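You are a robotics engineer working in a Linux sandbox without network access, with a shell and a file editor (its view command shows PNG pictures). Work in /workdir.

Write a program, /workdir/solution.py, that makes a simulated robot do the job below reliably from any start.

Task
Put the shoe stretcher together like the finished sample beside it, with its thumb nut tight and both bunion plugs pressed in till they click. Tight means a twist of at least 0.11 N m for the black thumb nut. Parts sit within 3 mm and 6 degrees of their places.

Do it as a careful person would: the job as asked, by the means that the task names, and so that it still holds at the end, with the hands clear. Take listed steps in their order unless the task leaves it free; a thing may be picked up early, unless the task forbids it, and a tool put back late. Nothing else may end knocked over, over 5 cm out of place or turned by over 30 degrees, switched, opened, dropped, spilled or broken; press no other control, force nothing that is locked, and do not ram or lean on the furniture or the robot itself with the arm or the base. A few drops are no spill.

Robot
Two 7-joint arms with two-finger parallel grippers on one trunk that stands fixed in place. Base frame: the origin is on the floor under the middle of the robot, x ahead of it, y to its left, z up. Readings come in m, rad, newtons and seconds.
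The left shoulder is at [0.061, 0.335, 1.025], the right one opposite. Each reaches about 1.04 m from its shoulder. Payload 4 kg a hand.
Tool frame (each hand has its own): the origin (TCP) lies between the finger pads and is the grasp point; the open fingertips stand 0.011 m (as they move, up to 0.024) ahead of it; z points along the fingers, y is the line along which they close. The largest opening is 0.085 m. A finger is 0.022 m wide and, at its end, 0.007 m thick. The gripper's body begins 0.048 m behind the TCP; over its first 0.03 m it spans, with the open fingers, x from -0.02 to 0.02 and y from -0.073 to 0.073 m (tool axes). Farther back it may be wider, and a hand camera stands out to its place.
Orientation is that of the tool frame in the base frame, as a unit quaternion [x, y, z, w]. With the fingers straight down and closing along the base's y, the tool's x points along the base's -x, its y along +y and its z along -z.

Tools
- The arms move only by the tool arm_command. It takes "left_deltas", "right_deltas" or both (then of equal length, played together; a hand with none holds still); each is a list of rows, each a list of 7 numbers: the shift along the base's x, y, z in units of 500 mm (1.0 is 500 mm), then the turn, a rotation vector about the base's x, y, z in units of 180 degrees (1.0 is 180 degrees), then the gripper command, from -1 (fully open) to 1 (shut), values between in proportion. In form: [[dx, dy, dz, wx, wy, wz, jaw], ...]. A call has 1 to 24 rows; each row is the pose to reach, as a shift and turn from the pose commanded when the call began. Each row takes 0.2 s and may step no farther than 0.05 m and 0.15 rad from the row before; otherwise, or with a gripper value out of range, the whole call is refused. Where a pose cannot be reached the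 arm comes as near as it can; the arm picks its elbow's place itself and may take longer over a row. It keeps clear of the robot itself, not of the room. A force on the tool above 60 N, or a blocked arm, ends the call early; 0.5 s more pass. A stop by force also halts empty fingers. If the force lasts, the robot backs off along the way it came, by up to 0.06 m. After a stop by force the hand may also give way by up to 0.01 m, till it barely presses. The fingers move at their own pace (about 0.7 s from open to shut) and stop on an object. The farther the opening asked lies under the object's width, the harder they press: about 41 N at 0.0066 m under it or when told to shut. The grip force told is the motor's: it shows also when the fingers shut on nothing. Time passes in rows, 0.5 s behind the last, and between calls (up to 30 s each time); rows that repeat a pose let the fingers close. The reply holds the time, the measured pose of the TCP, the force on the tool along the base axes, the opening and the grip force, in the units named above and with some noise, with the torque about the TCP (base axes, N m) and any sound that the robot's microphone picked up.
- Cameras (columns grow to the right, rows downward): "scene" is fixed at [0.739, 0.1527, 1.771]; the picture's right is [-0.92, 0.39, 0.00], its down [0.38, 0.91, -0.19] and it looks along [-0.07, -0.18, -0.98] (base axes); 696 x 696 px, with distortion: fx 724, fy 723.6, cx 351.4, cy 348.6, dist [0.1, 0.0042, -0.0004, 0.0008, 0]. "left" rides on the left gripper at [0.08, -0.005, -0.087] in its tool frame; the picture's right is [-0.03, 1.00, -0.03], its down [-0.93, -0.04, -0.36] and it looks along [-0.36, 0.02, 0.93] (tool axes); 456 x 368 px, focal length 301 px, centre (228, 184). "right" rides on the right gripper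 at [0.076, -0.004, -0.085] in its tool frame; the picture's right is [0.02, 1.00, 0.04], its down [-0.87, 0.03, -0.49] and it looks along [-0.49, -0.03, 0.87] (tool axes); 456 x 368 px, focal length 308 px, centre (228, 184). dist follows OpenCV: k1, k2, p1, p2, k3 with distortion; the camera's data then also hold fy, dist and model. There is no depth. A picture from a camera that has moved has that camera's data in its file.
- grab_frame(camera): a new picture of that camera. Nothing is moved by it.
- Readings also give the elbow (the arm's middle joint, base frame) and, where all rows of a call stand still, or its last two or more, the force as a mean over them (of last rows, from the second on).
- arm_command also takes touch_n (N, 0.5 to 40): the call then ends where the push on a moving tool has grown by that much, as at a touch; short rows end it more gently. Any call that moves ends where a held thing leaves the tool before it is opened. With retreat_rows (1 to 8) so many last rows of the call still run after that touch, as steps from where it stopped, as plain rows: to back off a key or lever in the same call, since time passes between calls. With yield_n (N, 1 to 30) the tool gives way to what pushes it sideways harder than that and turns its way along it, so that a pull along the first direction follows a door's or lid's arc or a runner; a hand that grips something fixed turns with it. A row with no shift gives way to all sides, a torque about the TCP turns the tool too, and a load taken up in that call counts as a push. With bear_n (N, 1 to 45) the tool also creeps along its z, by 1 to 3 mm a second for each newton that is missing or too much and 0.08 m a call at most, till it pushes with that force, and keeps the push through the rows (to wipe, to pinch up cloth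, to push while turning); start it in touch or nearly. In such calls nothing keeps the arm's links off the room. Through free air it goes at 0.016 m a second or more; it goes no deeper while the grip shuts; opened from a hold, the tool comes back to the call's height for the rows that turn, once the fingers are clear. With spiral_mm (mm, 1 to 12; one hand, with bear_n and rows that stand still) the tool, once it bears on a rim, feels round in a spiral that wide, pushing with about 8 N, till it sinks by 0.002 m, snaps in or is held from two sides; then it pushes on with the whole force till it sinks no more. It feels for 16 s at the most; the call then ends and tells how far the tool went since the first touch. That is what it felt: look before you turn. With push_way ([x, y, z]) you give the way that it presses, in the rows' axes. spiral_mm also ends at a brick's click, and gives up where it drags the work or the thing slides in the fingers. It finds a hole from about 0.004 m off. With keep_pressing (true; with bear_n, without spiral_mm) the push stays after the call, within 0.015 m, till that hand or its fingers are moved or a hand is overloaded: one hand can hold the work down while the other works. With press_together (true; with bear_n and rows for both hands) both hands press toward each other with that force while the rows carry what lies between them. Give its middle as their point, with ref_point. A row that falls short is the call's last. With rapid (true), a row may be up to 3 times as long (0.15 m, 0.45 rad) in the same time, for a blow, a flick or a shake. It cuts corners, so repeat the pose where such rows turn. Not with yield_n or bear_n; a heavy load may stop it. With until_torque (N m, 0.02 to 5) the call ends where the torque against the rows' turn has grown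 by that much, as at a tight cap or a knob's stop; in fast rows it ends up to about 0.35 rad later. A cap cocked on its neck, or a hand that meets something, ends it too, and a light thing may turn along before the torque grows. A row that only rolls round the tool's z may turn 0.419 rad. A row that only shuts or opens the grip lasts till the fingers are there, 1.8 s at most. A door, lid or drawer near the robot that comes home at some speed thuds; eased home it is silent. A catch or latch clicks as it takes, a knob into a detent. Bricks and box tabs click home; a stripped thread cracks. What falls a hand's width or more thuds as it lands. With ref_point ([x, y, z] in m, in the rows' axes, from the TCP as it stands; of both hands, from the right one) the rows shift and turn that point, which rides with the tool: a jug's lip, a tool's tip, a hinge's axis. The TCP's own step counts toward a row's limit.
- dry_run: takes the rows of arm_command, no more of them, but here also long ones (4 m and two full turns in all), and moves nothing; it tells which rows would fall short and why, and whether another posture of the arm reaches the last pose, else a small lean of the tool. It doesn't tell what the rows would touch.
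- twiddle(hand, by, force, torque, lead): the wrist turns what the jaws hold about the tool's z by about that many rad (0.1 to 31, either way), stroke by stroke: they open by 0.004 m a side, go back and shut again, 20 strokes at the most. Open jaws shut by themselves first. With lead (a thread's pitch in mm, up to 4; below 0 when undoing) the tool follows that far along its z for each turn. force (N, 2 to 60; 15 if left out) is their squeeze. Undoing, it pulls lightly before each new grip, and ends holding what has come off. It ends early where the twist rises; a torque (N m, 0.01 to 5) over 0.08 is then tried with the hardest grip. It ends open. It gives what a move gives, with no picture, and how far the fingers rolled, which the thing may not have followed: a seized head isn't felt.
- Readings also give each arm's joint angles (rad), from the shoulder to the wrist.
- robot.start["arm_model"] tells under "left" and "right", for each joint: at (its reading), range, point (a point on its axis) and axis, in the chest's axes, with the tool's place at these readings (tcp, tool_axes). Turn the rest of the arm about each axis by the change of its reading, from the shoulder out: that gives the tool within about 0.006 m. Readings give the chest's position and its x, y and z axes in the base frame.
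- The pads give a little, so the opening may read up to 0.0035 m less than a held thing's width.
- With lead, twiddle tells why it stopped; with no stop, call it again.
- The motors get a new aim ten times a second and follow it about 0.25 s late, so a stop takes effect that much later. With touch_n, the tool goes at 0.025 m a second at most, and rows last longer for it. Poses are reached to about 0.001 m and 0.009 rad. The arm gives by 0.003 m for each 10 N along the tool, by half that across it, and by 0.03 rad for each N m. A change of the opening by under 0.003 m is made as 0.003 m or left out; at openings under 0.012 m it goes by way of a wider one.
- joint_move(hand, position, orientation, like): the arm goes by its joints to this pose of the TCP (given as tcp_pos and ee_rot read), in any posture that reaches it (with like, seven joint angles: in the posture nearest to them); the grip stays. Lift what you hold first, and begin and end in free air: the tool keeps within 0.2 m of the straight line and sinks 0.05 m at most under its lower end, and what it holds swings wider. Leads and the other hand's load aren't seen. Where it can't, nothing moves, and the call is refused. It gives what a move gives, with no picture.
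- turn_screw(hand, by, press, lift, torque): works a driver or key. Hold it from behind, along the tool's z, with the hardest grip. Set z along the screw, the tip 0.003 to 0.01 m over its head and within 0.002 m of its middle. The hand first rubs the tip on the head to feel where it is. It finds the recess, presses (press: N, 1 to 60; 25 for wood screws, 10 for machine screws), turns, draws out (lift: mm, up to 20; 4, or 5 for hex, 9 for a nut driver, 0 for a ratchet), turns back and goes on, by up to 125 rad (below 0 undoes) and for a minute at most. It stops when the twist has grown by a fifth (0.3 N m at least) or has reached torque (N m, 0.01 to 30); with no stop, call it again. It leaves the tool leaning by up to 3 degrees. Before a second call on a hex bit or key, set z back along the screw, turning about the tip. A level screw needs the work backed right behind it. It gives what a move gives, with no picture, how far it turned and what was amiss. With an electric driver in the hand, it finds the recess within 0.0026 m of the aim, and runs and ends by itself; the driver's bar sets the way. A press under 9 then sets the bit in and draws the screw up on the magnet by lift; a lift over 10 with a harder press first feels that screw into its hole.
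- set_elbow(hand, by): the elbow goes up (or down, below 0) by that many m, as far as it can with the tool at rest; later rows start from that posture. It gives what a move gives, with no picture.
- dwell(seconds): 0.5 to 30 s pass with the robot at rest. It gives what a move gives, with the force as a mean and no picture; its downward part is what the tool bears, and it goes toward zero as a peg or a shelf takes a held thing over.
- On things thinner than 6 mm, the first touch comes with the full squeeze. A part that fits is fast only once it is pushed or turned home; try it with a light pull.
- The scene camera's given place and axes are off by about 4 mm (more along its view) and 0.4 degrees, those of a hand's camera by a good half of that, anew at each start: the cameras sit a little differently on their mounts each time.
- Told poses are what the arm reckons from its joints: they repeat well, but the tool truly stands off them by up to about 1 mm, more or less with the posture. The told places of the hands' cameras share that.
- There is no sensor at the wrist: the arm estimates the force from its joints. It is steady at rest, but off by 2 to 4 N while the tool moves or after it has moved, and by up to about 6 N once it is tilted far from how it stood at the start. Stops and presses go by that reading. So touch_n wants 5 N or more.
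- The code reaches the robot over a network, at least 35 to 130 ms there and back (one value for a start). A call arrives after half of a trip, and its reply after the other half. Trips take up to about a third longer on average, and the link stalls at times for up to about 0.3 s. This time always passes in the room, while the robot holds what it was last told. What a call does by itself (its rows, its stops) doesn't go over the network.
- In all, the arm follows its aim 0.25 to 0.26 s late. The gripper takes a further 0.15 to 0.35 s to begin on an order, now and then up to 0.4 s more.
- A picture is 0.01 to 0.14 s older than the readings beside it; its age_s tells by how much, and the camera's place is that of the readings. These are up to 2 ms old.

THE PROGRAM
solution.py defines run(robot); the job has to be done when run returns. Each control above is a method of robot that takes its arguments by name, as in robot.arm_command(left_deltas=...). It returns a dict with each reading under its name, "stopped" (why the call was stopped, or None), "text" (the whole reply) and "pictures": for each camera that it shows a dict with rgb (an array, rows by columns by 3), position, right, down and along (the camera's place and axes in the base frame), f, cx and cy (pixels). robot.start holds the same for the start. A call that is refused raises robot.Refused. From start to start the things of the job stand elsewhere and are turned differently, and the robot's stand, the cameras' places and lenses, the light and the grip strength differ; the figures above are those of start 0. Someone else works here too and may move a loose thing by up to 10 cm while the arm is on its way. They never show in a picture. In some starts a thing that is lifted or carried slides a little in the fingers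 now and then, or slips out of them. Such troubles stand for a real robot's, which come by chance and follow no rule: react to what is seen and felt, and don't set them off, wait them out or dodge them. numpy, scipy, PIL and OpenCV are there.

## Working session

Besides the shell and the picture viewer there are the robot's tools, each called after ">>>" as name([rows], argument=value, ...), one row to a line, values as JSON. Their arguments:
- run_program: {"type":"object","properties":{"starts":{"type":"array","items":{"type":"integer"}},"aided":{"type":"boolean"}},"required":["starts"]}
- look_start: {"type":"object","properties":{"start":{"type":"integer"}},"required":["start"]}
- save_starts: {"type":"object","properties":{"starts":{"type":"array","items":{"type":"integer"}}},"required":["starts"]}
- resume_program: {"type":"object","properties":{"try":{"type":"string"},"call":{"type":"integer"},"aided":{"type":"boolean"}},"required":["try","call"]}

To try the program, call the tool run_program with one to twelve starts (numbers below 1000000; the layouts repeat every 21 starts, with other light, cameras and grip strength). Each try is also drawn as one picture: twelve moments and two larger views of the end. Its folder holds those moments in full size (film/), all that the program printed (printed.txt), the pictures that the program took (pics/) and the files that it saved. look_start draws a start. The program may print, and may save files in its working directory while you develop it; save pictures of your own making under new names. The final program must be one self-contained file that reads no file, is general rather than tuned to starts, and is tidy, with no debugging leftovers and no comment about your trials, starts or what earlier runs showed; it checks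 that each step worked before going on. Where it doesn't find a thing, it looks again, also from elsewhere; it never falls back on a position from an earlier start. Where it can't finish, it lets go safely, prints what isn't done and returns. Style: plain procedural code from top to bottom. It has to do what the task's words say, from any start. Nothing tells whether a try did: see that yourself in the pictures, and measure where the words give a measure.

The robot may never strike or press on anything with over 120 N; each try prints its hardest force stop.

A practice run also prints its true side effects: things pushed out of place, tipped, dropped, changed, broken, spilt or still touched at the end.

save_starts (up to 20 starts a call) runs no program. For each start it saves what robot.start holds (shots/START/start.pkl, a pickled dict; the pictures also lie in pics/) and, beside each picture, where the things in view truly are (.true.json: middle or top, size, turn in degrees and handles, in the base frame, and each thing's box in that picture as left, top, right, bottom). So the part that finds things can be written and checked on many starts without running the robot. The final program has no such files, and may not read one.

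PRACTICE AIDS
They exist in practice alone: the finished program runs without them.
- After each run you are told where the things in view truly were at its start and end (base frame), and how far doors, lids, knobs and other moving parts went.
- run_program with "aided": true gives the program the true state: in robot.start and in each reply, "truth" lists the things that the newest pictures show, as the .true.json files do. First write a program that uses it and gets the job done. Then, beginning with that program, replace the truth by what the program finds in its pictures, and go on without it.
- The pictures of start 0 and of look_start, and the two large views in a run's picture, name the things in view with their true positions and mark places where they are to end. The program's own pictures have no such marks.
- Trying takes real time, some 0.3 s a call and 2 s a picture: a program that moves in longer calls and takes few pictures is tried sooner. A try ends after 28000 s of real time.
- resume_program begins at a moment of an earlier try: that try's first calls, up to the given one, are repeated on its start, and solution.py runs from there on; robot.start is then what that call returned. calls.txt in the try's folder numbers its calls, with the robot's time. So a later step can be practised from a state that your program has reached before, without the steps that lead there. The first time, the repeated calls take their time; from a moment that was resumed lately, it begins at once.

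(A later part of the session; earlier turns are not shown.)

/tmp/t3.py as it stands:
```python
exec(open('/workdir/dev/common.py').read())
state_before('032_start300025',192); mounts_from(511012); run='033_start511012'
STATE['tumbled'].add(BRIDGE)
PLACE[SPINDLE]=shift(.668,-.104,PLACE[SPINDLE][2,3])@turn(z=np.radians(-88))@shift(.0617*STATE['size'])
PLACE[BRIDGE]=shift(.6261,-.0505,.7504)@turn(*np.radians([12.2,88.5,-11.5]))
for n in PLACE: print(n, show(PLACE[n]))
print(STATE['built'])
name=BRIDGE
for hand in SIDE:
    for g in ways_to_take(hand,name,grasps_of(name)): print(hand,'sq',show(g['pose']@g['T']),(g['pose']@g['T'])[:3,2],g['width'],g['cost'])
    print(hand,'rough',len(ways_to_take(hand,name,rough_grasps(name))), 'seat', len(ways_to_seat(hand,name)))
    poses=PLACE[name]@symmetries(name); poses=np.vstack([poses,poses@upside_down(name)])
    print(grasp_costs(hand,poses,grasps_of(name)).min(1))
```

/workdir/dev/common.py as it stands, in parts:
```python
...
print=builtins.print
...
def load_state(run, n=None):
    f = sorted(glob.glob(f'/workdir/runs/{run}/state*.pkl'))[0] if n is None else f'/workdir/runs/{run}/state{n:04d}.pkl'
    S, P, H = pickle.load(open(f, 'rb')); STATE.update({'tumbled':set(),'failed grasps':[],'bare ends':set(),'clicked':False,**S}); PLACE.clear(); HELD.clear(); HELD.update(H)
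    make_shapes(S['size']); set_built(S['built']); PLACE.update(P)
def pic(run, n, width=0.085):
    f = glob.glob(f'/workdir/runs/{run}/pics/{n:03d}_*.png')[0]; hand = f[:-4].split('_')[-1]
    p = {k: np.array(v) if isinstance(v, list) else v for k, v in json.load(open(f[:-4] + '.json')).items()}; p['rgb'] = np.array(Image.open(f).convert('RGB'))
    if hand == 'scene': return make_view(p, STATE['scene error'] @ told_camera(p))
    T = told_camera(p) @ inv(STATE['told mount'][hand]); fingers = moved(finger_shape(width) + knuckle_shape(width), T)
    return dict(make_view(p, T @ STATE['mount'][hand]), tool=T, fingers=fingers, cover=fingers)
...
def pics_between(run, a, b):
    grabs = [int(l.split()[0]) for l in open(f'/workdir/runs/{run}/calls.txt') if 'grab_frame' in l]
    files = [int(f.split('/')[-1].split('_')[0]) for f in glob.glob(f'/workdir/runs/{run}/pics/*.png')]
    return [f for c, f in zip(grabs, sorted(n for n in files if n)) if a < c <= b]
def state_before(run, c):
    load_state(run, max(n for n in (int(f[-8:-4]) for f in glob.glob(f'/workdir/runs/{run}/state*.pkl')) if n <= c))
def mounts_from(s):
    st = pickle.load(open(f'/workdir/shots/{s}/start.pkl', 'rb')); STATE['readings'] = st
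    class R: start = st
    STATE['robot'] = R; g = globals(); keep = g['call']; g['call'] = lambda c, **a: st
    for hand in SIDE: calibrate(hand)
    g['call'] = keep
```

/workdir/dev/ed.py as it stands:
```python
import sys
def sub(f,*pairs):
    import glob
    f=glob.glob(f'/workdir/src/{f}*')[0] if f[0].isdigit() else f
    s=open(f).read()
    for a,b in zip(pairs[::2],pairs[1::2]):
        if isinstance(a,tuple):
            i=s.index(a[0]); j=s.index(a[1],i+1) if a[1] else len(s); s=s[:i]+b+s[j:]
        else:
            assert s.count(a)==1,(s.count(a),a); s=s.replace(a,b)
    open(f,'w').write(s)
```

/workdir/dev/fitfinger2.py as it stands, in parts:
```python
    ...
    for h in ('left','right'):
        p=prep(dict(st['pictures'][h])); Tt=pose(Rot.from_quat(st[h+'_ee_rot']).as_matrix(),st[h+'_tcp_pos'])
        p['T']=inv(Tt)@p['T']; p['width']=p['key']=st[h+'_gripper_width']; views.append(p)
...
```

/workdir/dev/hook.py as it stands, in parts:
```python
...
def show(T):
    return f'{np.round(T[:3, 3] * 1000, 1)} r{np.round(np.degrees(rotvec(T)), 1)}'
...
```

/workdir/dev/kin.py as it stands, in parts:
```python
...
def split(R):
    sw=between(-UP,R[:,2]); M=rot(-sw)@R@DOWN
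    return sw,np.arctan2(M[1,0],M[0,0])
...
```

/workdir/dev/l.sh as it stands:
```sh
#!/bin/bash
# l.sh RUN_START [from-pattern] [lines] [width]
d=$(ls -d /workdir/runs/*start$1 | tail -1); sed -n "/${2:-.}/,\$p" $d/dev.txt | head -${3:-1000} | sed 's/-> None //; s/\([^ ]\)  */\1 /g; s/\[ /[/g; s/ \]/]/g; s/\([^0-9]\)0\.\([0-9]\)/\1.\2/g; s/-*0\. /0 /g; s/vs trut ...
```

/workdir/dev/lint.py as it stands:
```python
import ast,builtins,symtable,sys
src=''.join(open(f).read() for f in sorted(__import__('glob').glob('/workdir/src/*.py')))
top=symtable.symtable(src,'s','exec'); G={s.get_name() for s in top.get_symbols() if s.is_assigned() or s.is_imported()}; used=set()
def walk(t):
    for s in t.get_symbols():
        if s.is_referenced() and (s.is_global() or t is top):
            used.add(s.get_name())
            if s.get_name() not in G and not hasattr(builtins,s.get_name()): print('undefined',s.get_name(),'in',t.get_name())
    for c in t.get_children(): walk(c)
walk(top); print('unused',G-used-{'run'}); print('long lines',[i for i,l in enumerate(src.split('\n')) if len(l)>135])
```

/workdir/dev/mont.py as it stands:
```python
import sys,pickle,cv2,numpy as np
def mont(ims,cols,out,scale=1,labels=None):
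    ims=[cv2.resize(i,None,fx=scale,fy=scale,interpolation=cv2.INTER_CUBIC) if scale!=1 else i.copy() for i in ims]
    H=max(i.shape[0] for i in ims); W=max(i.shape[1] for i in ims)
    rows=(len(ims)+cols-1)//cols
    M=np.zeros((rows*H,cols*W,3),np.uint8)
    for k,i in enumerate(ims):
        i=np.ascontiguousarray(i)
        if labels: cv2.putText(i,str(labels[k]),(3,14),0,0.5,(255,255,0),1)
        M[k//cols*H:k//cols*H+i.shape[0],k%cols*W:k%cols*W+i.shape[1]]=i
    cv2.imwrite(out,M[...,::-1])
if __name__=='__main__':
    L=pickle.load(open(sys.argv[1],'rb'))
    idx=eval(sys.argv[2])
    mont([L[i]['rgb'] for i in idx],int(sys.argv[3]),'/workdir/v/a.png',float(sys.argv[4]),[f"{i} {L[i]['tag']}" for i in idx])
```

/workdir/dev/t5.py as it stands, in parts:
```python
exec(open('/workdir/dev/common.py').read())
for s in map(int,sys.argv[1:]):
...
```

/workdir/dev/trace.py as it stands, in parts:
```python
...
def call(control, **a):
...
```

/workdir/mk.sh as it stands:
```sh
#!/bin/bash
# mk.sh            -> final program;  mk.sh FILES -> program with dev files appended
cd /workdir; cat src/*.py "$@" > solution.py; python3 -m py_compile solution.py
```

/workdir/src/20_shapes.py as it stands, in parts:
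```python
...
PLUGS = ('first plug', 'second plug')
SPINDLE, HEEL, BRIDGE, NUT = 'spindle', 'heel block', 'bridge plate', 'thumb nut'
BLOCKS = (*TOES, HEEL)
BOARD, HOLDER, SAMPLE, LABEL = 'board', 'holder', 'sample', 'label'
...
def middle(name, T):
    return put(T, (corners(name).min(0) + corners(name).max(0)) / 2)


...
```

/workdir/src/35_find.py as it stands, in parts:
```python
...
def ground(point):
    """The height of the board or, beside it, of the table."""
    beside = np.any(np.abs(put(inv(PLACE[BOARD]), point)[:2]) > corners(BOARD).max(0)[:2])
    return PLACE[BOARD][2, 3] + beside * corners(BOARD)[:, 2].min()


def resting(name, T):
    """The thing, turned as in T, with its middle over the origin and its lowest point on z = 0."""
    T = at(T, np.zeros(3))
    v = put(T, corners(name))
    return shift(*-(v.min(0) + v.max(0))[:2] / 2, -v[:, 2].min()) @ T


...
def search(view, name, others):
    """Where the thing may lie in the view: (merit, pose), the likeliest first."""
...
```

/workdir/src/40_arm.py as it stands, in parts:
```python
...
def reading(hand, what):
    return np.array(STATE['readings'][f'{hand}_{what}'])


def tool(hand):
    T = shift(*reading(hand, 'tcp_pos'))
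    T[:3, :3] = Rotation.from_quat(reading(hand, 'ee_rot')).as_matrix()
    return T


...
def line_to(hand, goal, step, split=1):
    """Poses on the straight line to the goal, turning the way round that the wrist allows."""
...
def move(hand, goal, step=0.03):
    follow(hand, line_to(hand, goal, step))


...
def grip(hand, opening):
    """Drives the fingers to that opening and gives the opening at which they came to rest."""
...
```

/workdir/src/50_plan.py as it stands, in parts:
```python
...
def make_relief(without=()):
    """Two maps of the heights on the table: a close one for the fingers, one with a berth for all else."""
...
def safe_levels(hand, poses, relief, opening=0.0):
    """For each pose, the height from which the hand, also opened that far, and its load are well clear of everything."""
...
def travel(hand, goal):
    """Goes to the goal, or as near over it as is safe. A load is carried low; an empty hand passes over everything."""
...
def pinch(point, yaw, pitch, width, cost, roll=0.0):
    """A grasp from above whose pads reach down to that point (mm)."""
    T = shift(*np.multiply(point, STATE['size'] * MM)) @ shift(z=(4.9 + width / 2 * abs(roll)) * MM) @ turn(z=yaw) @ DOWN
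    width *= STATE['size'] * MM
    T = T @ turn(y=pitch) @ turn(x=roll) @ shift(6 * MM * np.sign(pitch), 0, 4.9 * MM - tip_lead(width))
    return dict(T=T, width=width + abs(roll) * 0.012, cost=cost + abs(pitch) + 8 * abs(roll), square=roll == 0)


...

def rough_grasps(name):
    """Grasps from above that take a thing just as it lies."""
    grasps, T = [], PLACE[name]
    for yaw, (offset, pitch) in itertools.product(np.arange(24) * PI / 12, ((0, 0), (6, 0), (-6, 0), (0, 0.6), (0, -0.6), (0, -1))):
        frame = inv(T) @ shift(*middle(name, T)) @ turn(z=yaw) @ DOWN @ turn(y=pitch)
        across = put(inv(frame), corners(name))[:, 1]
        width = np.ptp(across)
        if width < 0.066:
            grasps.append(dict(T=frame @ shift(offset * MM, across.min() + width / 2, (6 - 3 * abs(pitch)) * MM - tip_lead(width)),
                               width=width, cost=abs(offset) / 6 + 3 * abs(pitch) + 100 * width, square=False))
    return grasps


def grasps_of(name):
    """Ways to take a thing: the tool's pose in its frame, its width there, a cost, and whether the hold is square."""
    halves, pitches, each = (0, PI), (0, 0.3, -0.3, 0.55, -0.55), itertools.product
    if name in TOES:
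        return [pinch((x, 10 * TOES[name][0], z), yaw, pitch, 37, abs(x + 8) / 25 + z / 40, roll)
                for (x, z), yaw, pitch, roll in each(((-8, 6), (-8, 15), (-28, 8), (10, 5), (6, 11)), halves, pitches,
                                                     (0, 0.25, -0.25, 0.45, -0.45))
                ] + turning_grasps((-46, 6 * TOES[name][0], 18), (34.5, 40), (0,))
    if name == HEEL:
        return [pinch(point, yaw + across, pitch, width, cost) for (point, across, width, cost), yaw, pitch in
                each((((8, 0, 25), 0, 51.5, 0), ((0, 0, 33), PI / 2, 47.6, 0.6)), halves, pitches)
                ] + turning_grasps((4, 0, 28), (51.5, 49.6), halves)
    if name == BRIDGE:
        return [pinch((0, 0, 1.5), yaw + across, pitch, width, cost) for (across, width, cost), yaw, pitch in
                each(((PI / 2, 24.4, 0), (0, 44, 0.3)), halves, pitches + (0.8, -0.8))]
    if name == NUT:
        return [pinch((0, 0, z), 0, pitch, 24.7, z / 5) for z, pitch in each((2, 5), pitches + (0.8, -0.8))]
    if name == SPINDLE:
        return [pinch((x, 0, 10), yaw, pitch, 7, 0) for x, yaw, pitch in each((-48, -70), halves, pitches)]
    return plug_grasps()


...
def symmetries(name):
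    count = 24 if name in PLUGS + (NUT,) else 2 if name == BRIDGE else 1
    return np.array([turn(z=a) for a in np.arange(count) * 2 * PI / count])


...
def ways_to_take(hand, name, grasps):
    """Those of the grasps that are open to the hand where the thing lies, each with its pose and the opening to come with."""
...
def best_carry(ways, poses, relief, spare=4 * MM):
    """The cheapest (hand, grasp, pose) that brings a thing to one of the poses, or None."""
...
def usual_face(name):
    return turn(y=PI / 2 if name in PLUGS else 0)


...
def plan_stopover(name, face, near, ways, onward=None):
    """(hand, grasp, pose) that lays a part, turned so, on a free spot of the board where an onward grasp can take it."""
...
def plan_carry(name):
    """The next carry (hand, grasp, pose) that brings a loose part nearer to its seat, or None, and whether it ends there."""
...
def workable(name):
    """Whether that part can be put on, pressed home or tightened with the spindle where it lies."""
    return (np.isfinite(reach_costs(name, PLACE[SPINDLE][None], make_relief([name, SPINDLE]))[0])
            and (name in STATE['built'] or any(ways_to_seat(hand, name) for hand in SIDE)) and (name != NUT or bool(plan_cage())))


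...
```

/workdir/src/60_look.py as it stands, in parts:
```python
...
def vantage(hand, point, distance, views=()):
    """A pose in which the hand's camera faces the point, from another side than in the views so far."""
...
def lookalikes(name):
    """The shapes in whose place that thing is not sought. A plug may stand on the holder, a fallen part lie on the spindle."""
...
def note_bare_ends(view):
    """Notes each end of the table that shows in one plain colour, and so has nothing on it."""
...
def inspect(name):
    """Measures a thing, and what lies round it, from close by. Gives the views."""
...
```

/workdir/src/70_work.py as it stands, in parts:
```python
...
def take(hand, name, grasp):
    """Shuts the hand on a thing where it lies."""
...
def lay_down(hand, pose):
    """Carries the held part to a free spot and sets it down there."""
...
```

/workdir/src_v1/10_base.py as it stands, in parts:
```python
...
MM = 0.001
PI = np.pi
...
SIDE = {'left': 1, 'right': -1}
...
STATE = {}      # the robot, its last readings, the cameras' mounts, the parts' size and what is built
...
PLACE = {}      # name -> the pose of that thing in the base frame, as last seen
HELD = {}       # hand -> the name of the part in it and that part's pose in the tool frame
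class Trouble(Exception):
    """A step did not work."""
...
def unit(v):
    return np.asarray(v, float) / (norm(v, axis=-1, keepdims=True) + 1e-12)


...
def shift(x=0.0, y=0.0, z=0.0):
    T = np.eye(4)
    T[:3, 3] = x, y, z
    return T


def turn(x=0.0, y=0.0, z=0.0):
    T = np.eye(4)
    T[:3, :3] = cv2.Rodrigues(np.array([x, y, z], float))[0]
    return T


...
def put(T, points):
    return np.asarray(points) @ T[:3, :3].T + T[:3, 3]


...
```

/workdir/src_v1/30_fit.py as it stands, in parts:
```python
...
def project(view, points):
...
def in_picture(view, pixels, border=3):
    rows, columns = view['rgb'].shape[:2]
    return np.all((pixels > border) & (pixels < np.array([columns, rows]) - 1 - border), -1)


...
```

```bash
cd /workdir && python3 - <<'E'
exec(open('dev/ed.py').read())
sub('50', """def rough_grasps(name):""", '''def edge_grasps(width):
    """Slanting grasps with which a flat part that stands on its edge can be laid flat."""
    return [pinch((5 * pitch, 0, 1.5), 0, pitch, width, 1.5) for pitch in (0.8, -0.8)]


def rough_grasps(name):''',
"""halves, pitches + (0.8, -0.8))]
""", """halves, pitches + (0.8, -0.8))] + edge_grasps(44)
""",
"""each((2, 5), pitches + (0.8, -0.8))]
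""", """each((2, 5), pitches + (0.8, -0.8))] + edge_grasps(24.7)
""")
E
python3 /tmp/t3.py | tail -9;  python3 /tmp/t.py | tail -2
```

```text
['long toe block', 'short toe block', 'heel block']
left sq [611.9 -46.8 762.3] r[ 18.1 133.9  -6.7] [ 0.6847 -0.1779 -0.7068] 0.04330814398843748 2.306662229376833
left sq [611.9 -46.8 762.3] r[160.1 -21.6  66.5] [ 0.6847 -0.1779 -0.7068] 0.04330814398843748 2.6131576861975603
left rough 8 seat 15
[   inf    inf 0.6286 0.6286]
right sq [611.9 -46.8 762.3] r[ 18.1 133.9  -6.7] [ 0.6847 -0.1779 -0.7068] 0.04330814398843748 2.3007947801436606
right sq [611.9 -46.8 762.3] r[160.1 -21.6  66.5] [ 0.6847 -0.1779 -0.7068] 0.04330814398843748 2.857840171550297
right rough 8 seat 30
[   inf    inf 0.7071 0.7071]
[626.1 -50.5 750.4] r[ 12.2  88.5 -11.5] 1.5552083681386764
0.347731351852417 True ('right', '[611.9 -46.8 762.3] r[ 18.1 133.9  -6.7]', True, np.float64(0.0433), np.float64(0.06130814398843748), '[ 670.1 -164.7  783.4] r[  0.   0. -88.]', np.float64(0.0))
```

```bash
cd /workdir && cat > /tmp/t2.py <<'E'
exec(open('/workdir/dev/common.py').read())
L=open('runs/031_start300015/dev.txt').read(); b=int(re.search(r'fit_part\(first plug\) #(\d+)',L).group(1))
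state_before('031_start300015',b); mounts_from(511002); run='033_start511002'
name=PLUGS[0]; PLACE[PLUGS[1]]=min((PLACE[p] for p in PLUGS),key=lambda T:abs(T[1,3]+.074)); PLACE.pop(name); STATE['tumbled'].add(name)
ns=sorted(int(f.split('/')[-1][:3]) for f in glob.glob(f'runs/{run}/pics/*.png')); seen=[]
true=np.array([.842,-.626,.724])
for n in [n for n in ns if n>560][:16]:
    v=pic(run,n); vis=bool(in_picture(v,project(v,true)))
    note_bare_ends(v)
    r=[(round(float(m),2),middle(name,T).round(3)) for m,T in search(v,name,lookalikes(name)) if m>0.2]
    print(n,vis,STATE['bare ends'],r)
print(show(PLACE[BOARD]), put(inv(PLACE[BOARD]),true))
for hand in SIDE:
    STATE['readings'][hand+'_tcp_pos']=[.38,.45*SIDE[hand],.98]
for q in [(0.47, 0.1, 0), (0.47, -0.1, 0), (-0.47, -0.1, 0), (0.25, 0.19, 0), (0, 0.19, 0)]:
    p=put(PLACE[BOARD],q); hand='right' if p[1]<0 else 'left'
    try:
        V=vantage(hand,p,0.26); lvl=safe_levels(hand,[V],make_relief())[0]; V=shift(z=max(lvl-V[2,3],0))@V
        v2=dict(v if 'tool' in v else pic(run,ns[-1]),T=V@STATE['mount'][hand]); print(q,show(V),project(v2,true), unit(v2['T'][:3,3]-true)[2], norm(v2['T'][:3,3]-true))
    except Trouble as t: print(q,t)
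STATE['bare ends']={1}
for a in range(0,360,45):
    PLACE[name]=shift(.842,-.626,ground(true))@resting(name,turn(z=np.radians(a))@turn(y=PI/2))
    c,d=plan_carry(name); print(a,d,c and (c[0],show(c[2])))
E
time python3 /tmp/t2.py
```

```text
562 False set() [(0.32, array([0.515, 0.462, 0.724])), (0.24, array([0.512, 0.451, 0.727])), (0.23, array([0.514, 0.433, 0.724])), (0.23, array([0.508, 0.426, 0.724])), (0.22, array([0.51 , 0.398, 0.724]))]
564 False set() []
566 False set() []
569 False set() []
571 True {1} []
574 False {1} []
576 False {1} []
579 False {1} []
581 False {1} []
584 False {1} []
589 False {1} [(0.5, array([ 0.538, -0.065,  0.724])), (0.32, array([ 0.547, -0.063,  0.735])), (0.31, array([0.815, 0.164, 0.735])), (0.28, array([ 0.527, -0.06 ,  0.724])), (0.28, array([0.817, 0.197, 0.735])), (0.27, array([0.816, 0.184, 0.735])), (0.24, array([ 1.   , -0.11 ,  0.724])), (0.23, array([0.815, 0.152, 0.735])), (0.23, array([ 0.532, -0.363,  0.735])), (0.22, array([0.82 , 0.139, 0.735])), (0.21, array([0.57 , 0.219, 0.735]))]
593 False {1} []
596 False {1} []
598 False {1} []
600 False {1} [(0.32, array([0.745, 0.043, 0.735])), (0.25, array([0.744, 0.033, 0.735]))]
602 False {1} []
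[721.8 -43.4 727.5] r[  0.    0.  -93.4] [ 0.5744  0.1549 -0.0035]
(0.47, 0.1, 0) [ 765.8 -475.   886.6] r[ 53.1 146.  -12.2] [184.4593 209.9959] 0.6050954856142813 0.34417637622559655
(0.47, -0.1, 0) [ 566.2 -463.   886.6] r[ 53.1 146.  -12.2] [275.0778 279.8174] 0.43634168560024156 0.47728552734469415
(-0.47, -0.1, 0) [583.5 403.7 873.8] r[-53.1 146.   12.2] [-272396.4035 -136486.3747] 0.1839495112945458 1.033746774825345
(0.25, 0.19, 0) [ 784.4 -280.1  849.3] r[164.  -28.9  50.7] [601.7139  87.9479] 0.5790792557799024 0.42073059061091933
(0, 0.19, 0) [797.9 -70.4 849.3] r[172.   -0.   53.2] [1021.2765  255.6123] 0.4013767349975687 0.6070016920727219
0 False ('right', '[ 724.  -366.8  735.5] r[-88.3  54.6  88.3]')
45 False ('right', '[ 700.6 -365.8  735.5] r[-98.6  44.3  98.6]')
90 False ('right', '[ 699.  -365.3  735.5] r[-88.3  54.6  88.3]')
135 True ('right', '[ 741.3 -172.7  766.1] r[  -0.    -0.  -111.4]')
180 False ('right', '[ 775.1 -368.7  735.5] r[-108.3   32.5  108.3]')
225 False ('right', '[ 698.5 -366.8  735.5] r[-77.7  63.4  77.7]')
270 False ('right', '[ 672.9 -357.9  735.5] r[ 71.8  67.6 -71.8]')
315 False ('right', '[ 647.6 -362.6  735.5] r[-66.7  70.9  66.7]')
real	0m27.371s
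user	0m32.489s
sys	0m1.330s
```

```bash
cd /workdir && cat > dev/awkward.py <<'E'

# ---- test: small parts end up in awkward places
DONE = set(); _bring = bring
def forget(name, where):
    STATE['last seen'][name] = where; PLACE.pop(name, None); STATE['tumbled'].add(name)
    raise Trouble(f'TEST {name} lost')
def bring(name):
    rng = np.random.default_rng(int(abs(PLACE[BOARD][1, 3]) * 1e7) + len(DONE))
    if name in DONE or name in BLOCKS: return _bring(name)
    DONE.add(name); inspect(name); first = PLACE[name]
    ways = {hand: ways_to_take(hand, name, grasps_of(name)) for hand in SIDE}
    mode = rng.random()
    if name in (BRIDGE, NUT) and mode < 0.55:
        faces = [turn(y=s * PI / 2) @ turn(z=a) for a in ([0] if name == NUT or rng.random() < 0.7 else [PI / 2]) for s in (1, -1)]
        carry = plan_stopover(name, faces[0], first, ways) or plan_stopover(name, faces[1], first, ways)
        print('  TEST edge', name, carry and show(carry[2]))
        if carry:
            take(carry[0], name, carry[1]); move(carry[0], shift(z=0.02) @ tool(carry[0]), 0.005); lay_down(carry[0], carry[2]); forget(name, first)
    if name == PLUGS[0] and mode < 0.6:
        keep = STATE['bare ends']; STATE['bare ends'] = {1, -1}
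        q = put(PLACE[BOARD], [rng.choice([-1, 1]) * rng.uniform(0.42, 0.47), rng.uniform(-0.1, 0.0), 0])
        poses = [shift(*q[:2], ground(q) + 2 * MM) @ turn(z=a) @ resting(name, usual_face(name)) @ r for a in np.arange(12) * PI / 6 for r in symmetries(name)[::12]]
        STATE['bare ends'] = keep
        carry = best_carry(ways, poses, make_relief([name]))
        print('  TEST far', name, carry and show(carry[2]))
        if carry:
            take(carry[0], name, carry[1]); move(carry[0], shift(z=0.02) @ tool(carry[0]), 0.005); lay_down(carry[0], shift(z=-2 * MM) @ carry[2]); forget(name, first)
    carry, direct = plan_carry(name) if workable(name) else (None, False)
    if not carry: return _bring(name)
    hand = carry[0]; take(hand, name, carry[1]); move(hand, shift(z=0.02) @ tool(hand), 0.005)
    path = line_to(hand, shift(z=0.025) @ carry[2] @ carry[1]['T'], 0.01)
    travel(hand, path[int(rng.uniform(0.3, 0.95) * len(path))])
    where = tool(hand) @ HELD.pop(hand)[1]; print('  TEST drop', name, show(where))
    grip(hand, reading(hand, 'gripper_width') + 0.012); call('dwell', seconds=1); forget(name, where)
E
./mk.sh dev/hook.py dev/trace.py dev/awkward.py; python3 dev/lint.py
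```

```text
unused set()
long lines []
```

>>> run_program(starts=[511002,511012,511003,511004,511005,511006,511007,511008,511009,511010])

```text
start 511002: the program ran to its end; ended at 1367 s after 693 calls; force stops 0; side effects: none; picture: runs/035_start511002/film.png
truly, at the start (base frame, m): stretcher spindle middle [0.731, -0.046, 0.761], turned -97.0 degrees; long toe block middle [0.752, -0.35, 0.748], turned 42.0 degrees; short toe block middle [0.624, -0.3, 0.748], turned -69.0 degrees; brass bridge plate middle [0.62, 0.111, 0.732], turned 12.0 degrees; heel block middle [0.688, 0.219, 0.753], turned -180.0 degrees; black thumb nut middle [0.635, -0.073, 0.734], turned -48.0 degrees; white bunion plug middle [0.532, -0.074, 0.724], turned 78.0 degrees; white bunion plug middle [0.546, -0.183, 0.735], turned 41.0 degrees; stretcher work board middle [0.721, -0.043, 0.727], turned -93.0 degrees; finished sample stretcher middle [0.856, 0.148, 0.762], turned -93.0 degrees
truly, at the end (base frame, m): stretcher spindle middle [0.733, -0.047, 0.761], turned -97.0 degrees; long toe block middle [0.745, -0.165, 0.752], turned -97.0 degrees; short toe block middle [0.696, -0.154, 0.752], turned -97.0 degrees; brass bridge plate middle [0.726, -0.11, 0.777], turned 83.0 degrees; heel block middle [0.74, 0.016, 0.753], turned -97.0 degrees; black thumb nut middle [0.726, -0.11, 0.788], turned 97.0 degrees; white bunion plug middle [0.697, -0.166, 0.764], turned -3.0 degrees; white bunion plug middle [0.742, -0.171, 0.763], turned -153.0 degrees
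truly, parts that move: white left trainer tongue turns from 0 (shut) to 150 (open) degrees: 110.9 at the start, 110.9 to 110.9 on the way, 110.9 at the end
bridge plate: TEST bridge plate lost
thumb nut: TEST thumb nut lost
first plug: TEST first plug lost
second plug: TEST second plug lost
The shoe stretcher is put together.
END calls 693 clock 1367.0 real 1627

start 511012: the program ran to its end; ended at 1437 s after 707 calls; force stops 0; side effects: none; picture: runs/035_start511012/film.png
truly, at the start (base frame, m): stretcher spindle middle [0.666, -0.103, 0.769], turned -89.0 degrees; long toe block middle [0.674, -0.363, 0.757], turned 160.0 degrees; short toe block middle [0.551, -0.366, 0.757], turned 101.0 degrees; brass bridge plate middle [0.558, 0.038, 0.742], turned -174.0 degrees; heel block middle [0.607, 0.156, 0.762], turned -177.0 degrees; black thumb nut middle [0.526, -0.076, 0.744], turned 1.0 degrees; white bunion plug middle [0.468, -0.111, 0.734], turned 122.0 degrees; white bunion plug middle [0.458, -0.211, 0.734], turned 71.0 degrees; stretcher work board middle [0.661, -0.092, 0.737], turned -96.0 degrees; finished sample stretcher middle [0.798, 0.084, 0.77], turned -96.0 degrees
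truly, at the end (base frame, m): stretcher spindle middle [0.667, -0.102, 0.769], turned -88.0 degrees; long toe block middle [0.694, -0.211, 0.761], turned -88.0 degrees; short toe block middle [0.646, -0.208, 0.761], turned -89.0 degrees; brass bridge plate middle [0.669, -0.163, 0.785], turned -88.0 degrees; heel block middle [0.664, -0.042, 0.762], turned -88.0 degrees; black thumb nut middle [0.669, -0.162, 0.796], turned 105.0 degrees; white bunion plug middle [0.692, -0.218, 0.772], turned -84.0 degrees; white bunion plug middle [0.649, -0.219, 0.772], turned -122.0 degrees
truly, parts that move: white left trainer tongue turns from 0 (shut) to 150 (open) degrees: 114.5 at the start, 114.5 to 114.5 on the way, 114.5 at the end
bridge plate: TEST bridge plate lost
thumb nut: TEST thumb nut lost
first plug: TEST first plug lost
second plug: TEST second plug lost
The shoe stretcher is put together.
END calls 707 clock 1437.1 real 1607

start 511003: the program ran to its end; ended at 1567 s after 763 calls; force stops 0; side effects: none; picture: runs/035_start511003/film.png
truly, at the start (base frame, m): stretcher spindle middle [0.699, 0.021, 0.754], turned -85.0 degrees; long toe block middle [0.654, -0.255, 0.742], turned -165.0 degrees; short toe block middle [0.777, -0.234, 0.742], turned -63.0 degrees; brass bridge plate middle [0.563, 0.169, 0.727], turned 177.0 degrees; heel block middle [0.525, 0.111, 0.747], turned 122.0 degrees; black thumb nut middle [0.542, -0.032, 0.729], turned 46.0 degrees; white bunion plug middle [0.609, -0.02, 0.73], turned 35.0 degrees; white bunion plug middle [0.508, -0.071, 0.719], turned 17.0 degrees; stretcher work board middle [0.687, 0.022, 0.722], turned -86.0 degrees
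truly, at the end (base frame, m): stretcher spindle middle [0.673, -0.083, 0.754], turned -91.0 degrees; long toe block middle [0.695, -0.195, 0.746], turned -91.0 degrees; short toe block middle [0.646, -0.19, 0.746], turned -91.0 degrees; brass bridge plate middle [0.672, -0.145, 0.77], turned 88.0 degrees; heel block middle [0.675, -0.022, 0.747], turned -91.0 degrees; black thumb nut middle [0.672, -0.145, 0.781], turned -169.0 degrees; white bunion plug middle [0.692, -0.202, 0.757], turned 153.0 degrees; white bunion plug middle [0.648, -0.201, 0.757], turned 146.0 degrees
truly, parts that move: white left trainer tongue turns from 0 (shut) to 150 (open) degrees: 130.7 at the start, 130.7 to 130.7 on the way, 130.7 at the end
short toe block: the spindle has been moved
bridge plate: TEST bridge plate lost
first plug: TEST first plug lost
second plug: TEST second plug lost
The shoe stretcher is put together.
END calls 763 clock 1567.0 real 1960

start 511004: the program ran to its end; ended at 1434 s after 694 calls; force stops 0; side effects: none; picture: runs/035_start511004/film.png
truly, at the start (base frame, m): stretcher spindle middle [0.713, -0.03, 0.769], turned -78.0 degrees; long toe block middle [0.742, -0.344, 0.757], turned -155.0 degrees; short toe block middle [0.608, -0.314, 0.757], turned 105.0 degrees; brass bridge plate middle [0.604, 0.127, 0.74], turned -161.0 degrees; heel block middle [0.719, 0.192, 0.762], turned 166.0 degrees; black thumb nut middle [0.541, -0.008, 0.743], turned 149.0 degrees; white bunion plug middle [0.617, -0.065, 0.744], turned 135.0 degrees; white bunion plug middle [0.533, -0.216, 0.744], turned -28.0 degrees; stretcher work board middle [0.71, -0.036, 0.735], turned -94.0 degrees
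truly, at the end (base frame, m): stretcher spindle middle [0.672, -0.091, 0.769], turned -89.0 degrees; long toe block middle [0.699, -0.207, 0.761], turned -89.0 degrees; short toe block middle [0.648, -0.203, 0.761], turned -89.0 degrees; brass bridge plate middle [0.673, -0.154, 0.786], turned 90.0 degrees; heel block middle [0.67, -0.027, 0.762], turned -89.0 degrees; black thumb nut middle [0.673, -0.155, 0.797], turned 39.0 degrees; white bunion plug middle [0.697, -0.214, 0.771], turned 42.0 degrees; white bunion plug middle [0.651, -0.215, 0.773], turned 57.0 degrees
truly, parts that move: white left trainer tongue turns from 0 (shut) to 150 (open) degrees: 132.3 at the start, 132.3 to 132.3 on the way, 132.3 at the end
bridge plate: TEST bridge plate lost
thumb nut: TEST thumb nut lost
first plug: TEST first plug lost
second plug: the second plug has slipped out of the right hand
The shoe stretcher is put together.
END calls 693 clock 1434.1 real 1738

start 511005: the program ran to its end; ended at 1632 s after 834 calls; force stops 0; side effects: none; picture: runs/035_start511005/film.png
truly, at the start (base frame, m): stretcher spindle middle [0.668, -0.046, 0.76], turned -93.0 degrees; long toe block middle [0.581, -0.292, 0.748], turned -104.0 degrees; short toe block middle [0.696, -0.297, 0.748], turned 85.0 degrees; brass bridge plate middle [0.537, 0.145, 0.732], turned -30.0 degrees; heel block middle [0.629, 0.269, 0.752], turned -27.0 degrees; black thumb nut middle [0.593, 0.015, 0.734], turned -89.0 degrees; white bunion plug middle [0.473, -0.056, 0.724], turned 55.0 degrees; white bunion plug middle [0.488, -0.17, 0.735], turned -169.0 degrees; stretcher work board middle [0.66, -0.003, 0.727], turned -94.0 degrees; finished sample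 stretcher middle [0.793, 0.181, 0.761], turned -94.0 degrees
truly, at the end (base frame, m): stretcher spindle middle [0.669, -0.046, 0.76], turned -93.0 degrees; long toe block middle [0.688, -0.159, 0.751], turned -93.0 degrees; short toe block middle [0.639, -0.152, 0.751], turned -93.0 degrees; brass bridge plate middle [0.666, -0.108, 0.776], turned -92.0 degrees; heel block middle [0.672, 0.016, 0.752], turned -93.0 degrees; black thumb nut middle [0.666, -0.108, 0.787], turned 29.0 degrees; white bunion plug middle [0.641, -0.164, 0.763], turned -107.0 degrees; white bunion plug middle [0.685, -0.165, 0.762], turned -124.0 degrees
truly, parts that move: white left trainer tongue turns from 0 (shut) to 150 (open) degrees: 136.9 at the start, 136.9 to 136.9 on the way, 136.9 at the end
long toe block: the long toe block has been moved
long toe block: the long toe block has slid in the fingers
heel block: the heel block has slipped out of the left hand
bridge plate: TEST bridge plate lost
thumb nut: TEST thumb nut lost
first plug: TEST first plug lost
second plug: TEST second plug lost
The shoe stretcher is put together.
END calls 833 clock 1631.9 real 1996

start 511006: the program ran to its end; ended at 2076 s after 996 calls; force stops 0; side effects: none; picture: runs/035_start511006/film.png
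truly, at the start (base frame, m): stretcher spindle middle [0.684, 0.067, 0.764], turned -98.0 degrees; long toe block middle [0.652, -0.172, 0.752], turned 91.0 degrees; short toe block middle [0.751, -0.179, 0.752], turned 45.0 degrees; brass bridge plate middle [0.57, 0.198, 0.737], turned 179.0 degrees; heel block middle [0.586, 0.401, 0.757], turned 94.0 degrees; black thumb nut middle [0.529, 0.113, 0.739], turned -75.0 degrees; white bunion plug middle [0.6, 0.044, 0.74], turned -79.0 degrees; white bunion plug middle [0.552, -0.019, 0.74], turned 139.0 degrees; stretcher work board middle [0.693, 0.083, 0.732], turned -86.0 degrees; finished sample stretcher middle [0.798, 0.28, 0.765], turned -86.0 degrees
truly, at the end (base frame, m): stretcher spindle middle [0.638, -0.111, 0.764], turned -95.0 degrees; long toe block middle [0.652, -0.223, 0.756], turned -95.0 degrees; short toe block middle [0.604, -0.215, 0.756], turned -95.0 degrees; brass bridge plate middle [0.632, -0.172, 0.78], turned -95.0 degrees; heel block middle [0.643, -0.051, 0.757], turned -94.0 degrees; black thumb nut middle [0.632, -0.172, 0.791], turned -138.0 degrees; white bunion plug middle [0.606, -0.226, 0.766], turned -63.0 degrees; white bunion plug middle [0.649, -0.23, 0.767], turned -170.0 degrees
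truly, parts that move: white left trainer tongue turns from 0 (shut) to 150 (open) degrees: 108.6 at the start, 108.6 to 108.6 on the way, 108.6 at the end
long toe block: the long toe block has been moved
heel block: the heel block has slipped out of the left hand
heel block: something is in the way under the heel block
bridge plate: TEST bridge plate lost
thumb nut: TEST thumb nut lost
first plug: TEST first plug lost
second plug: TEST second plug lost
The shoe stretcher is put together.
END calls 995 clock 2076.4 real 2491

start 511007: the program ran to its end; ended at 1652 s after 858 calls; force stops 0; side effects: none; picture: runs/035_start511007/film.png
truly, at the start (base frame, m): stretcher spindle middle [0.678, 0.003, 0.756], turned -92.0 degrees; long toe block middle [0.76, -0.278, 0.744], turned -53.0 degrees; short toe block middle [0.648, -0.242, 0.744], turned 134.0 degrees; brass bridge plate middle [0.552, 0.156, 0.728], turned 168.0 degrees; heel block middle [0.594, 0.046, 0.749], turned -16.0 degrees; black thumb nut middle [0.518, -0.001, 0.73], turned 4.0 degrees; white bunion plug middle [0.547, -0.076, 0.731], turned 90.0 degrees; white bunion plug middle [0.552, -0.113, 0.731], turned -96.0 degrees; stretcher work board middle [0.684, 0.021, 0.723], turned -86.0 degrees; finished sample stretcher middle [0.79, 0.223, 0.757], turned -86.0 degrees
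truly, at the end (base frame, m): stretcher spindle middle [0.678, 0.001, 0.756], turned -92.0 degrees; long toe block middle [0.698, -0.114, 0.748], turned -93.0 degrees; short toe block middle [0.65, -0.107, 0.748], turned -93.0 degrees; brass bridge plate middle [0.676, -0.062, 0.772], turned -92.0 degrees; heel block middle [0.681, 0.064, 0.749], turned -92.0 degrees; black thumb nut middle [0.676, -0.062, 0.783], turned 156.0 degrees; white bunion plug middle [0.651, -0.119, 0.758], turned 8.0 degrees; white bunion plug middle [0.695, -0.121, 0.758], turned 38.0 degrees; green brush pot middle [0.732, 0.51, 0.756], turned 64.0 degrees
truly, parts that move: white left trainer tongue turns from 0 (shut) to 150 (open) degrees: 108.6 at the start, 108.6 to 108.6 on the way, 108.6 at the end
long toe block: the long toe block has been moved
long toe block: the long toe block has slid in the fingers
short toe block: the short toe block has slid in the fingers
bridge plate: TEST bridge plate lost
thumb nut: TEST thumb nut lost
first plug: TEST first plug lost
second plug: TEST second plug lost
The shoe stretcher is put together.
END calls 858 clock 1652.1 real 1939

start 511008: the program ran to its end; ended at 1418 s after 739 calls; force stops 0; side effects: none; picture: runs/035_start511008/film.png
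truly, at the start (base frame, m): stretcher spindle middle [0.672, 0.044, 0.772], turned -96.0 degrees; long toe block middle [0.684, -0.265, 0.761], turned 148.0 degrees; short toe block middle [0.569, -0.243, 0.761], turned 45.0 degrees; brass bridge plate middle [0.586, 0.136, 0.745], turned -36.0 degrees; heel block middle [0.672, 0.295, 0.765], turned 164.0 degrees; black thumb nut middle [0.516, 0.027, 0.748], turned 94.0 degrees; white bunion plug middle [0.522, -0.132, 0.749], turned 72.0 degrees; white bunion plug middle [0.635, -0.162, 0.749], turned -73.0 degrees; stretcher work board middle [0.67, 0.014, 0.74], turned -94.0 degrees; finished sample stretcher middle [0.801, 0.195, 0.774], turned -94.0 degrees
truly, at the end (base frame, m): stretcher spindle middle [0.676, 0.044, 0.772], turned -95.0 degrees; long toe block middle [0.69, -0.068, 0.765], turned -95.0 degrees; short toe block middle [0.643, -0.06, 0.765], turned -95.0 degrees; brass bridge plate middle [0.67, -0.017, 0.788], turned 85.0 degrees; heel block middle [0.68, 0.104, 0.765], turned -95.0 degrees; black thumb nut middle [0.67, -0.016, 0.799], turned -133.0 degrees; white bunion plug middle [0.644, -0.071, 0.775], turned 111.0 degrees; white bunion plug middle [0.687, -0.074, 0.776], turned -154.0 degrees
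truly, parts that move: white left trainer tongue turns from 0 (shut) to 150 (open) degrees: 130.6 at the start, 130.6 to 130.6 on the way, 130.6 at the end; dish soap flip lid turns from 0 (shut) to 150 (open) degrees: 118.2 at the start, 118.2 to 118.2 on the way, 118.2 at the end
bridge plate: TEST bridge plate lost
thumb nut: TEST thumb nut lost
thumb nut: the thumb nut is not where it seemed to be
thumb nut: the thumb nut has slipped out of the right hand
first plug: TEST first plug lost
second plug: TEST second plug lost
The shoe stretcher is put together.
END calls 738 clock 1417.9 real 1704

start 511009: the program ran to its end; ended at 2800 s after 1169 calls; force stops 0; side effects: none; picture: runs/035_start511009/film.png
truly, at the start (base frame, m): stretcher spindle middle [0.689, 0.086, 0.762], turned -75.0 degrees; long toe block middle [0.651, -0.169, 0.751], turned -13.0 degrees; short toe block middle [0.772, -0.161, 0.751], turned 71.0 degrees; brass bridge plate middle [0.558, 0.209, 0.735], turned -155.0 degrees; heel block middle [0.619, 0.294, 0.755], turned 11.0 degrees; black thumb nut middle [0.515, 0.165, 0.738], turned -144.0 degrees; white bunion plug middle [0.499, 0.064, 0.727], turned 30.0 degrees; white bunion plug middle [0.611, -0.033, 0.739], turned -145.0 degrees; stretcher work board middle [0.673, 0.113, 0.73], turned -84.0 degrees; finished sample stretcher middle [0.771, 0.311, 0.763], turned -84.0 degrees
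truly, at the end (base frame, m): stretcher spindle middle [0.606, -0.056, 0.762], turned -100.0 degrees; long toe block middle [0.61, -0.168, 0.754], turned -100.0 degrees; short toe block middle [0.564, -0.156, 0.754], turned -100.0 degrees; brass bridge plate middle [0.595, -0.115, 0.778], turned 80.0 degrees; heel block middle [0.618, 0.003, 0.755], turned -100.0 degrees; black thumb nut middle [0.595, -0.116, 0.789], turned -100.0 degrees; white bunion plug middle [0.499, 0.064, 0.727], turned 30.0 degrees
truly, parts that move: white left trainer tongue turns from 0 (shut) to 150 (open) degrees: 143.5 at the start, 143.5 to 143.5 on the way, 143.5 at the end; dish soap flip lid turns from 0 (shut) to 150 (open) degrees: 113.9 at the start, 113.9 to 113.9 on the way, 113.9 at the end
short toe block: the short toe block has slipped out of the left hand
bridge plate: TEST bridge plate lost
thumb nut: TEST thumb nut lost
first plug: TEST first plug lost
first plug: the first plug is not where it seemed to be
first plug: the first plug is not where it seemed to be
first plug: the first plug is not where it seemed to be
first plug: the first plug is not where it seemed to be
first plug: the first plug is not where it seemed to be
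first plug: the first plug is not where it seemed to be
first plug: the first plug is not where it seemed to be
first plug: the first plug is not where it seemed to be
first plug: the first plug is not where it seemed to be
first plug: the first plug is not where it seemed to be
Not done: first plug, second plug
END calls 1168 clock 2800.1 real 2803

start 511010: the program ran to its end; ended at 1402 s after 688 calls; force stops 0; side effects: none; picture: runs/035_start511010/film.png
truly, at the start (base frame, m): stretcher spindle middle [0.685, -0.043, 0.756], turned -106.0 degrees; long toe block middle [0.593, -0.273, 0.744], turned 124.0 degrees; short toe block middle [0.732, -0.291, 0.744], turned -88.0 degrees; brass bridge plate middle [0.56, 0.11, 0.728], turned -24.0 degrees; heel block middle [0.64, 0.237, 0.749], turned -20.0 degrees; black thumb nut middle [0.492, 0.112, 0.719], turned -175.0 degrees; white bunion plug middle [0.576, -0.031, 0.732], turned 66.0 degrees; white bunion plug middle [0.511, -0.175, 0.732], turned -157.0 degrees; stretcher work board middle [0.672, -0.022, 0.723], turned -94.0 degrees
truly, at the end (base frame, m): stretcher spindle middle [0.659, -0.104, 0.756], turned -95.0 degrees; long toe block middle [0.675, -0.219, 0.748], turned -95.0 degrees; short toe block middle [0.625, -0.211, 0.748], turned -95.0 degrees; brass bridge plate middle [0.654, -0.166, 0.773], turned -95.0 degrees; heel block middle [0.664, -0.042, 0.749], turned -95.0 degrees; black thumb nut middle [0.654, -0.166, 0.784], turned 55.0 degrees; white bunion plug middle [0.627, -0.222, 0.76], turned -81.0 degrees; white bunion plug middle [0.672, -0.226, 0.759], turned 57.0 degrees
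truly, parts that move: white left trainer tongue turns from 0 (shut) to 150 (open) degrees: 101.8 at the start, 101.8 to 101.8 on the way, 101.8 at the end
bridge plate: the bridge plate has slipped out of the right hand
thumb nut: TEST thumb nut lost
first plug: TEST first plug lost
second plug: TEST second plug lost
The shoe stretcher is put together.
END calls 687 clock 1401.8 real 1662
```

```bash
cd /workdir && for d in runs/035*; do echo $d; grep -h "  TEST" $d/dev.txt | cut -c1-90; done; dev/l.sh 511009 "TEST .* first plug" 90 170
```

```text
runs/035_start511002
  TEST edge bridge plate [628.3 114.9 738.4] r[-66.8  70.8  66.8]
  TEST drop thumb nut [693.5 -96.1 794.1] r[   0.    -0.3 -175.8]
  TEST far first plug [691.5 394.4 723.8] r[-46.7  80.9  46.7]
  TEST drop second plug [569.7 -48.4 752.2] r[-61.4 -56.8 -84.3]
runs/035_start511003
  TEST edge bridge plate [577.1 171.7 736.1] r[ 108.3   32.5 -108.3]
  TEST drop first plug [592.9 -10.4 756.5] r[-81.8  56.9  85.2]
  TEST drop second plug [583.5  -7.5 756.3] r[-106.7   32.9  108.3]
runs/035_start511004
  TEST edge bridge plate [616.7 120.4 748.6] r[-66.1  71.2  66.1]
  TEST edge thumb nut [586.5 -20.3 748.4] r[ 20.1 -88.4  20.1]
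  TEST drop first plug [607.1 -55.9 767.4] r[-96.7  45.6  98. ]
runs/035_start511005
  TEST edge bridge plate [542.3 154.8 749.3] r[  4.2 125.3 125.3]
  TEST edge thumb nut [608.3  22.9 739.2] r[-66.5  71.1  66.5]
  TEST far first plug [ 550.1 -417.2  725.4] r[ 90.7  52.4 -90.7]
  TEST drop second plug [501.5 -29.4 749.9] r[ 28.9  85.7 -29.2]
runs/035_start511006
  TEST edge bridge plate [584.4 207.  746.9] r[ 125.3    4.2 -125.3]
  TEST drop thumb nut [667.4   9.9 815.7] r[  1.2  -0.8 152.1]
  TEST drop first plug [589.4 -89.3 768. ] r[-15.8 -67.4 -60.4]
  TEST drop second plug [587.3  81.5 768.7] r[ 49.9 -79.9  50. ]
runs/035_start511007
  TEST edge bridge plate [548.2 167.8 735.8] r[ 107.6   33.4 -107.6]
  TEST edge thumb nut [561.8  19.9 735.6] r[ 27. -87.  27.]
  TEST drop first plug [ 638.8 -121.2  778.7] r[ 14.9 -68.  -64.2]
  TEST drop second plug [571.5 -29.5 755.6] r[-89.1  53.   89.9]
runs/035_start511008
  TEST edge bridge plate [545.6 131.5 755.6] r[ 49.8  79.7 -49.8]
  TEST edge thumb nut [537.6  33.7 755.4] r[ 49.8  79.7 -49.8]
  TEST far first plug None
  TEST drop first plug [ 650.6 -177.6  775. ] r[-116.7   20.1  116.4]
  TEST drop second plug [586.5 -95.7 784.9] r[-56.7  -3.4 -90.8]
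runs/035_start511009
  TEST drop bridge plate [634.3 111.5 796.2] r[ -6.2   0.9 -27.2]
  TEST edge thumb nut [543.3 179.9 742.1] r[  4.4 -89.9   4.4]
  TEST drop first plug [ 688.9 -147.9  806.1] r[  -1.5  -30.5 -101. ]
runs/035_start511010
  TEST edge thumb nut [546.7  96.4 736.1] r[ 49.7  79.7 -49.7]
  TEST drop first plug [ 650.4 -220.8  781.2] r[  -1.3  -18.3 -105.7]
  TEST drop second plug [ 611.8 -167.1  785.8] r[ 38.4  10.1 172.7]
runs/035_start511012
  TEST edge bridge plate [542.3  51.7 751.5] r[ 51.4  79.  -51.4]
  TEST edge thumb nut [538.8 -74.1 751.3] r[ 18.9 -88.6  18.9]
  TEST drop first plug [518.1 -94.5 764.1] r[-72.9 -59.4 -80.8]
  TEST drop second plug [ 608.7 -216.9  788. ] r[ -27.8    8.4 -149.3]
  TEST drop first plug [688.9 -147.9 806.1] r[-1.5 -30.5 -101.]
fit_part -> RAISED
first plug: TEST first plug lost
clear_hands() #541 t=1137.9
fit_part(first plug) #543 t=1143.8
 note_missing() -> .
 note_missing() -> .
 note_missing() -> .
 note_missing() -> .
 note_missing() -> .
 note_missing() -> .
 note_missing() -> .
 note_missing() -> .
 note_missing() -> .
 note_missing() -> .
 note_missing() -> .
 note_missing() -> .
 note_missing() -> .
 note_missing() -> .
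 note_missing() -> .
 note_missing() -> .
 note_missing() -> .
 inspect(first plug) #591 t=1274.1
  measure(first plug) -> ([815.8 370 736.1] r[63.6 73.1 -62.4], .2456, 1) share .25 moved [1.9 2.2 -4.4] r[5.6 .5 .6] o098
  measure(first plug) -> ([790.4 471. 733.2] r[121.9 6.6 -126.2], .4613, 1) share .46 moved [4.8 3. 2.2] r[.9 -2. -.1] o099
  measure(first plug) -> ([805.8 360.9 738.6] r[3. 55.7 17.], .2442, 1) share .24 moved [5.2 2.8 -.1] r[.1 .6 -.1] o100
  measure(first plug) -> ([808.1 364.9 734.8] r[5.8 54.7 24.5], .2417, 1) share .24 moved [5.8 2.4 .9] r[9.7 -3.8 -.3] o101
 inspect -> RAISED
fit_part -> RAISED
first plug: the first plug is not where it seemed to be
clear_hands() #598 t=1282.1
fit_part(first plug) #600 t=1295.7
 note_missing() -> .
 note_missing() -> .
 note_missing() -> .
 note_missing() -> .
 note_missing() -> .
 note_missing() -> .
 note_missing() -> .
 note_missing() -> .
 note_missing() -> .
 note_missing() -> .
 note_missing() -> .
 note_missing() -> .
 note_missing() -> .
 note_missing() -> .
 note_missing() -> .
 note_missing() -> .
 note_missing() -> .
 inspect(first plug) #645 t=1416.6
  measure(first plug) -> ([832.4 376.6 724.3] r[56.5 74.6 -58.1], .1407, 1) share .14 moved [2.5 -4.1 -4.5] r[-.1 -1.7 0.] o102
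  measure(first plug) -> ([831.4 376.5 723.7] r[55.5 75.4 -56.8], .1572, 1) share .16 moved [.6 -1. -.2] r[-1.6 .3 .1] o103
  measure(first plug) -> ([831.3 376.7 723.4] r[54.9 77.2 -55.1], .2067, 1) share .21 moved [.2 0 -.2] r[-1.8 1.2 -0.] o104
  measure(first plug) -> ([833.7 377.6 720.9] r[-82.9 59.1 83.2], .1952, 1) share .20 moved [2.5 -2.1 6.2] r[-7.1 -.2 0.] o105
 inspect -> RAISED
fit_part -> RAISED
first plug: the first plug is not where it seemed to be
clear_hands() #652 t=1425.9
fit_part(first plug) #654 t=1434.7
 note_missing() -> .
 note_missing() -> .
 note_missing() -> .
 note_missing() -> .
 note_missing() -> .
 note_missing() -> .
 note_missing() -> .
 note_missing() -> .
 note_missing() -> .
 note_missing() -> .
 note_missing() -> .
 note_missing() -> .
 note_missing() -> .
 note_missing() -> .
 note_missing() -> .
 note_missing() -> .
 note_missing() -> .
 inspect(first plug) #699 t=1557.5
  measure(first plug) -> ([794.2 441.2 739.2] r[29.3 86. -29.5], .1331, 1) share .13 moved [1.7 2.3 -1.3] r[-2.6 -.5 .1] o106
  measure(first plug) -> ([788.8 472.8 735.6] r[94.6 48.8 -93.6], .3058, 1) share .31 moved [2.4 -3.2 2.] r[-.7 .4 .4] o107
  measure(first plug) -> ([791.6 432.5 746.6] r[-61.8 -117.2 35.3], .2854, 1) share .29 moved [.2 1.7 0.] r[.3 .7 .1] o108
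  measure(first plug) -> ([791.1 433.2 747.2] r[-61.8 -117.2 35.4], .2774, 1) share .28 moved [.1 1.4 1.5] r[.1 -.1 0.] o109
 inspect -> RAISED
fit_part -> RAISED
first plug: the first plug is not where it seemed to be
clear_hands() #706 t=1565.9
fit_part(first plug) #708 t=1580.5
 note_missing() -> .
 note_missing() -> .
 note_missing() -> .
 note_missing() -> .
```

```bash
cd /workdir && grep -n "heard" runs/035_start511009/dev.txt | cut -c1-60,200-420 | tail -4; python3 - <<'E'
exec(open('/workdir/dev/common.py').read())
run='035_start511009'
ns=pics_between(run,543,591); print(ns)
fs=[glob.glob(f'runs/{run}/pics/{n:03d}_*.png')[0] for n in ns]
ims=[cv2.resize(np.array(Image.open(f).convert('RGB')),(456,368)) for f in fs[1:]]
mont(ims,4,'v/a.png',0.85,[str(n) for n in ns[1:]])
print(fs[0])
E
```

```text
[593, 596, 600, 602, 604, 606, 609, 612, 614, 616, 620, 622, 625, 627, 632, 637]
runs/035_start511009/pics/593_scene.png
```

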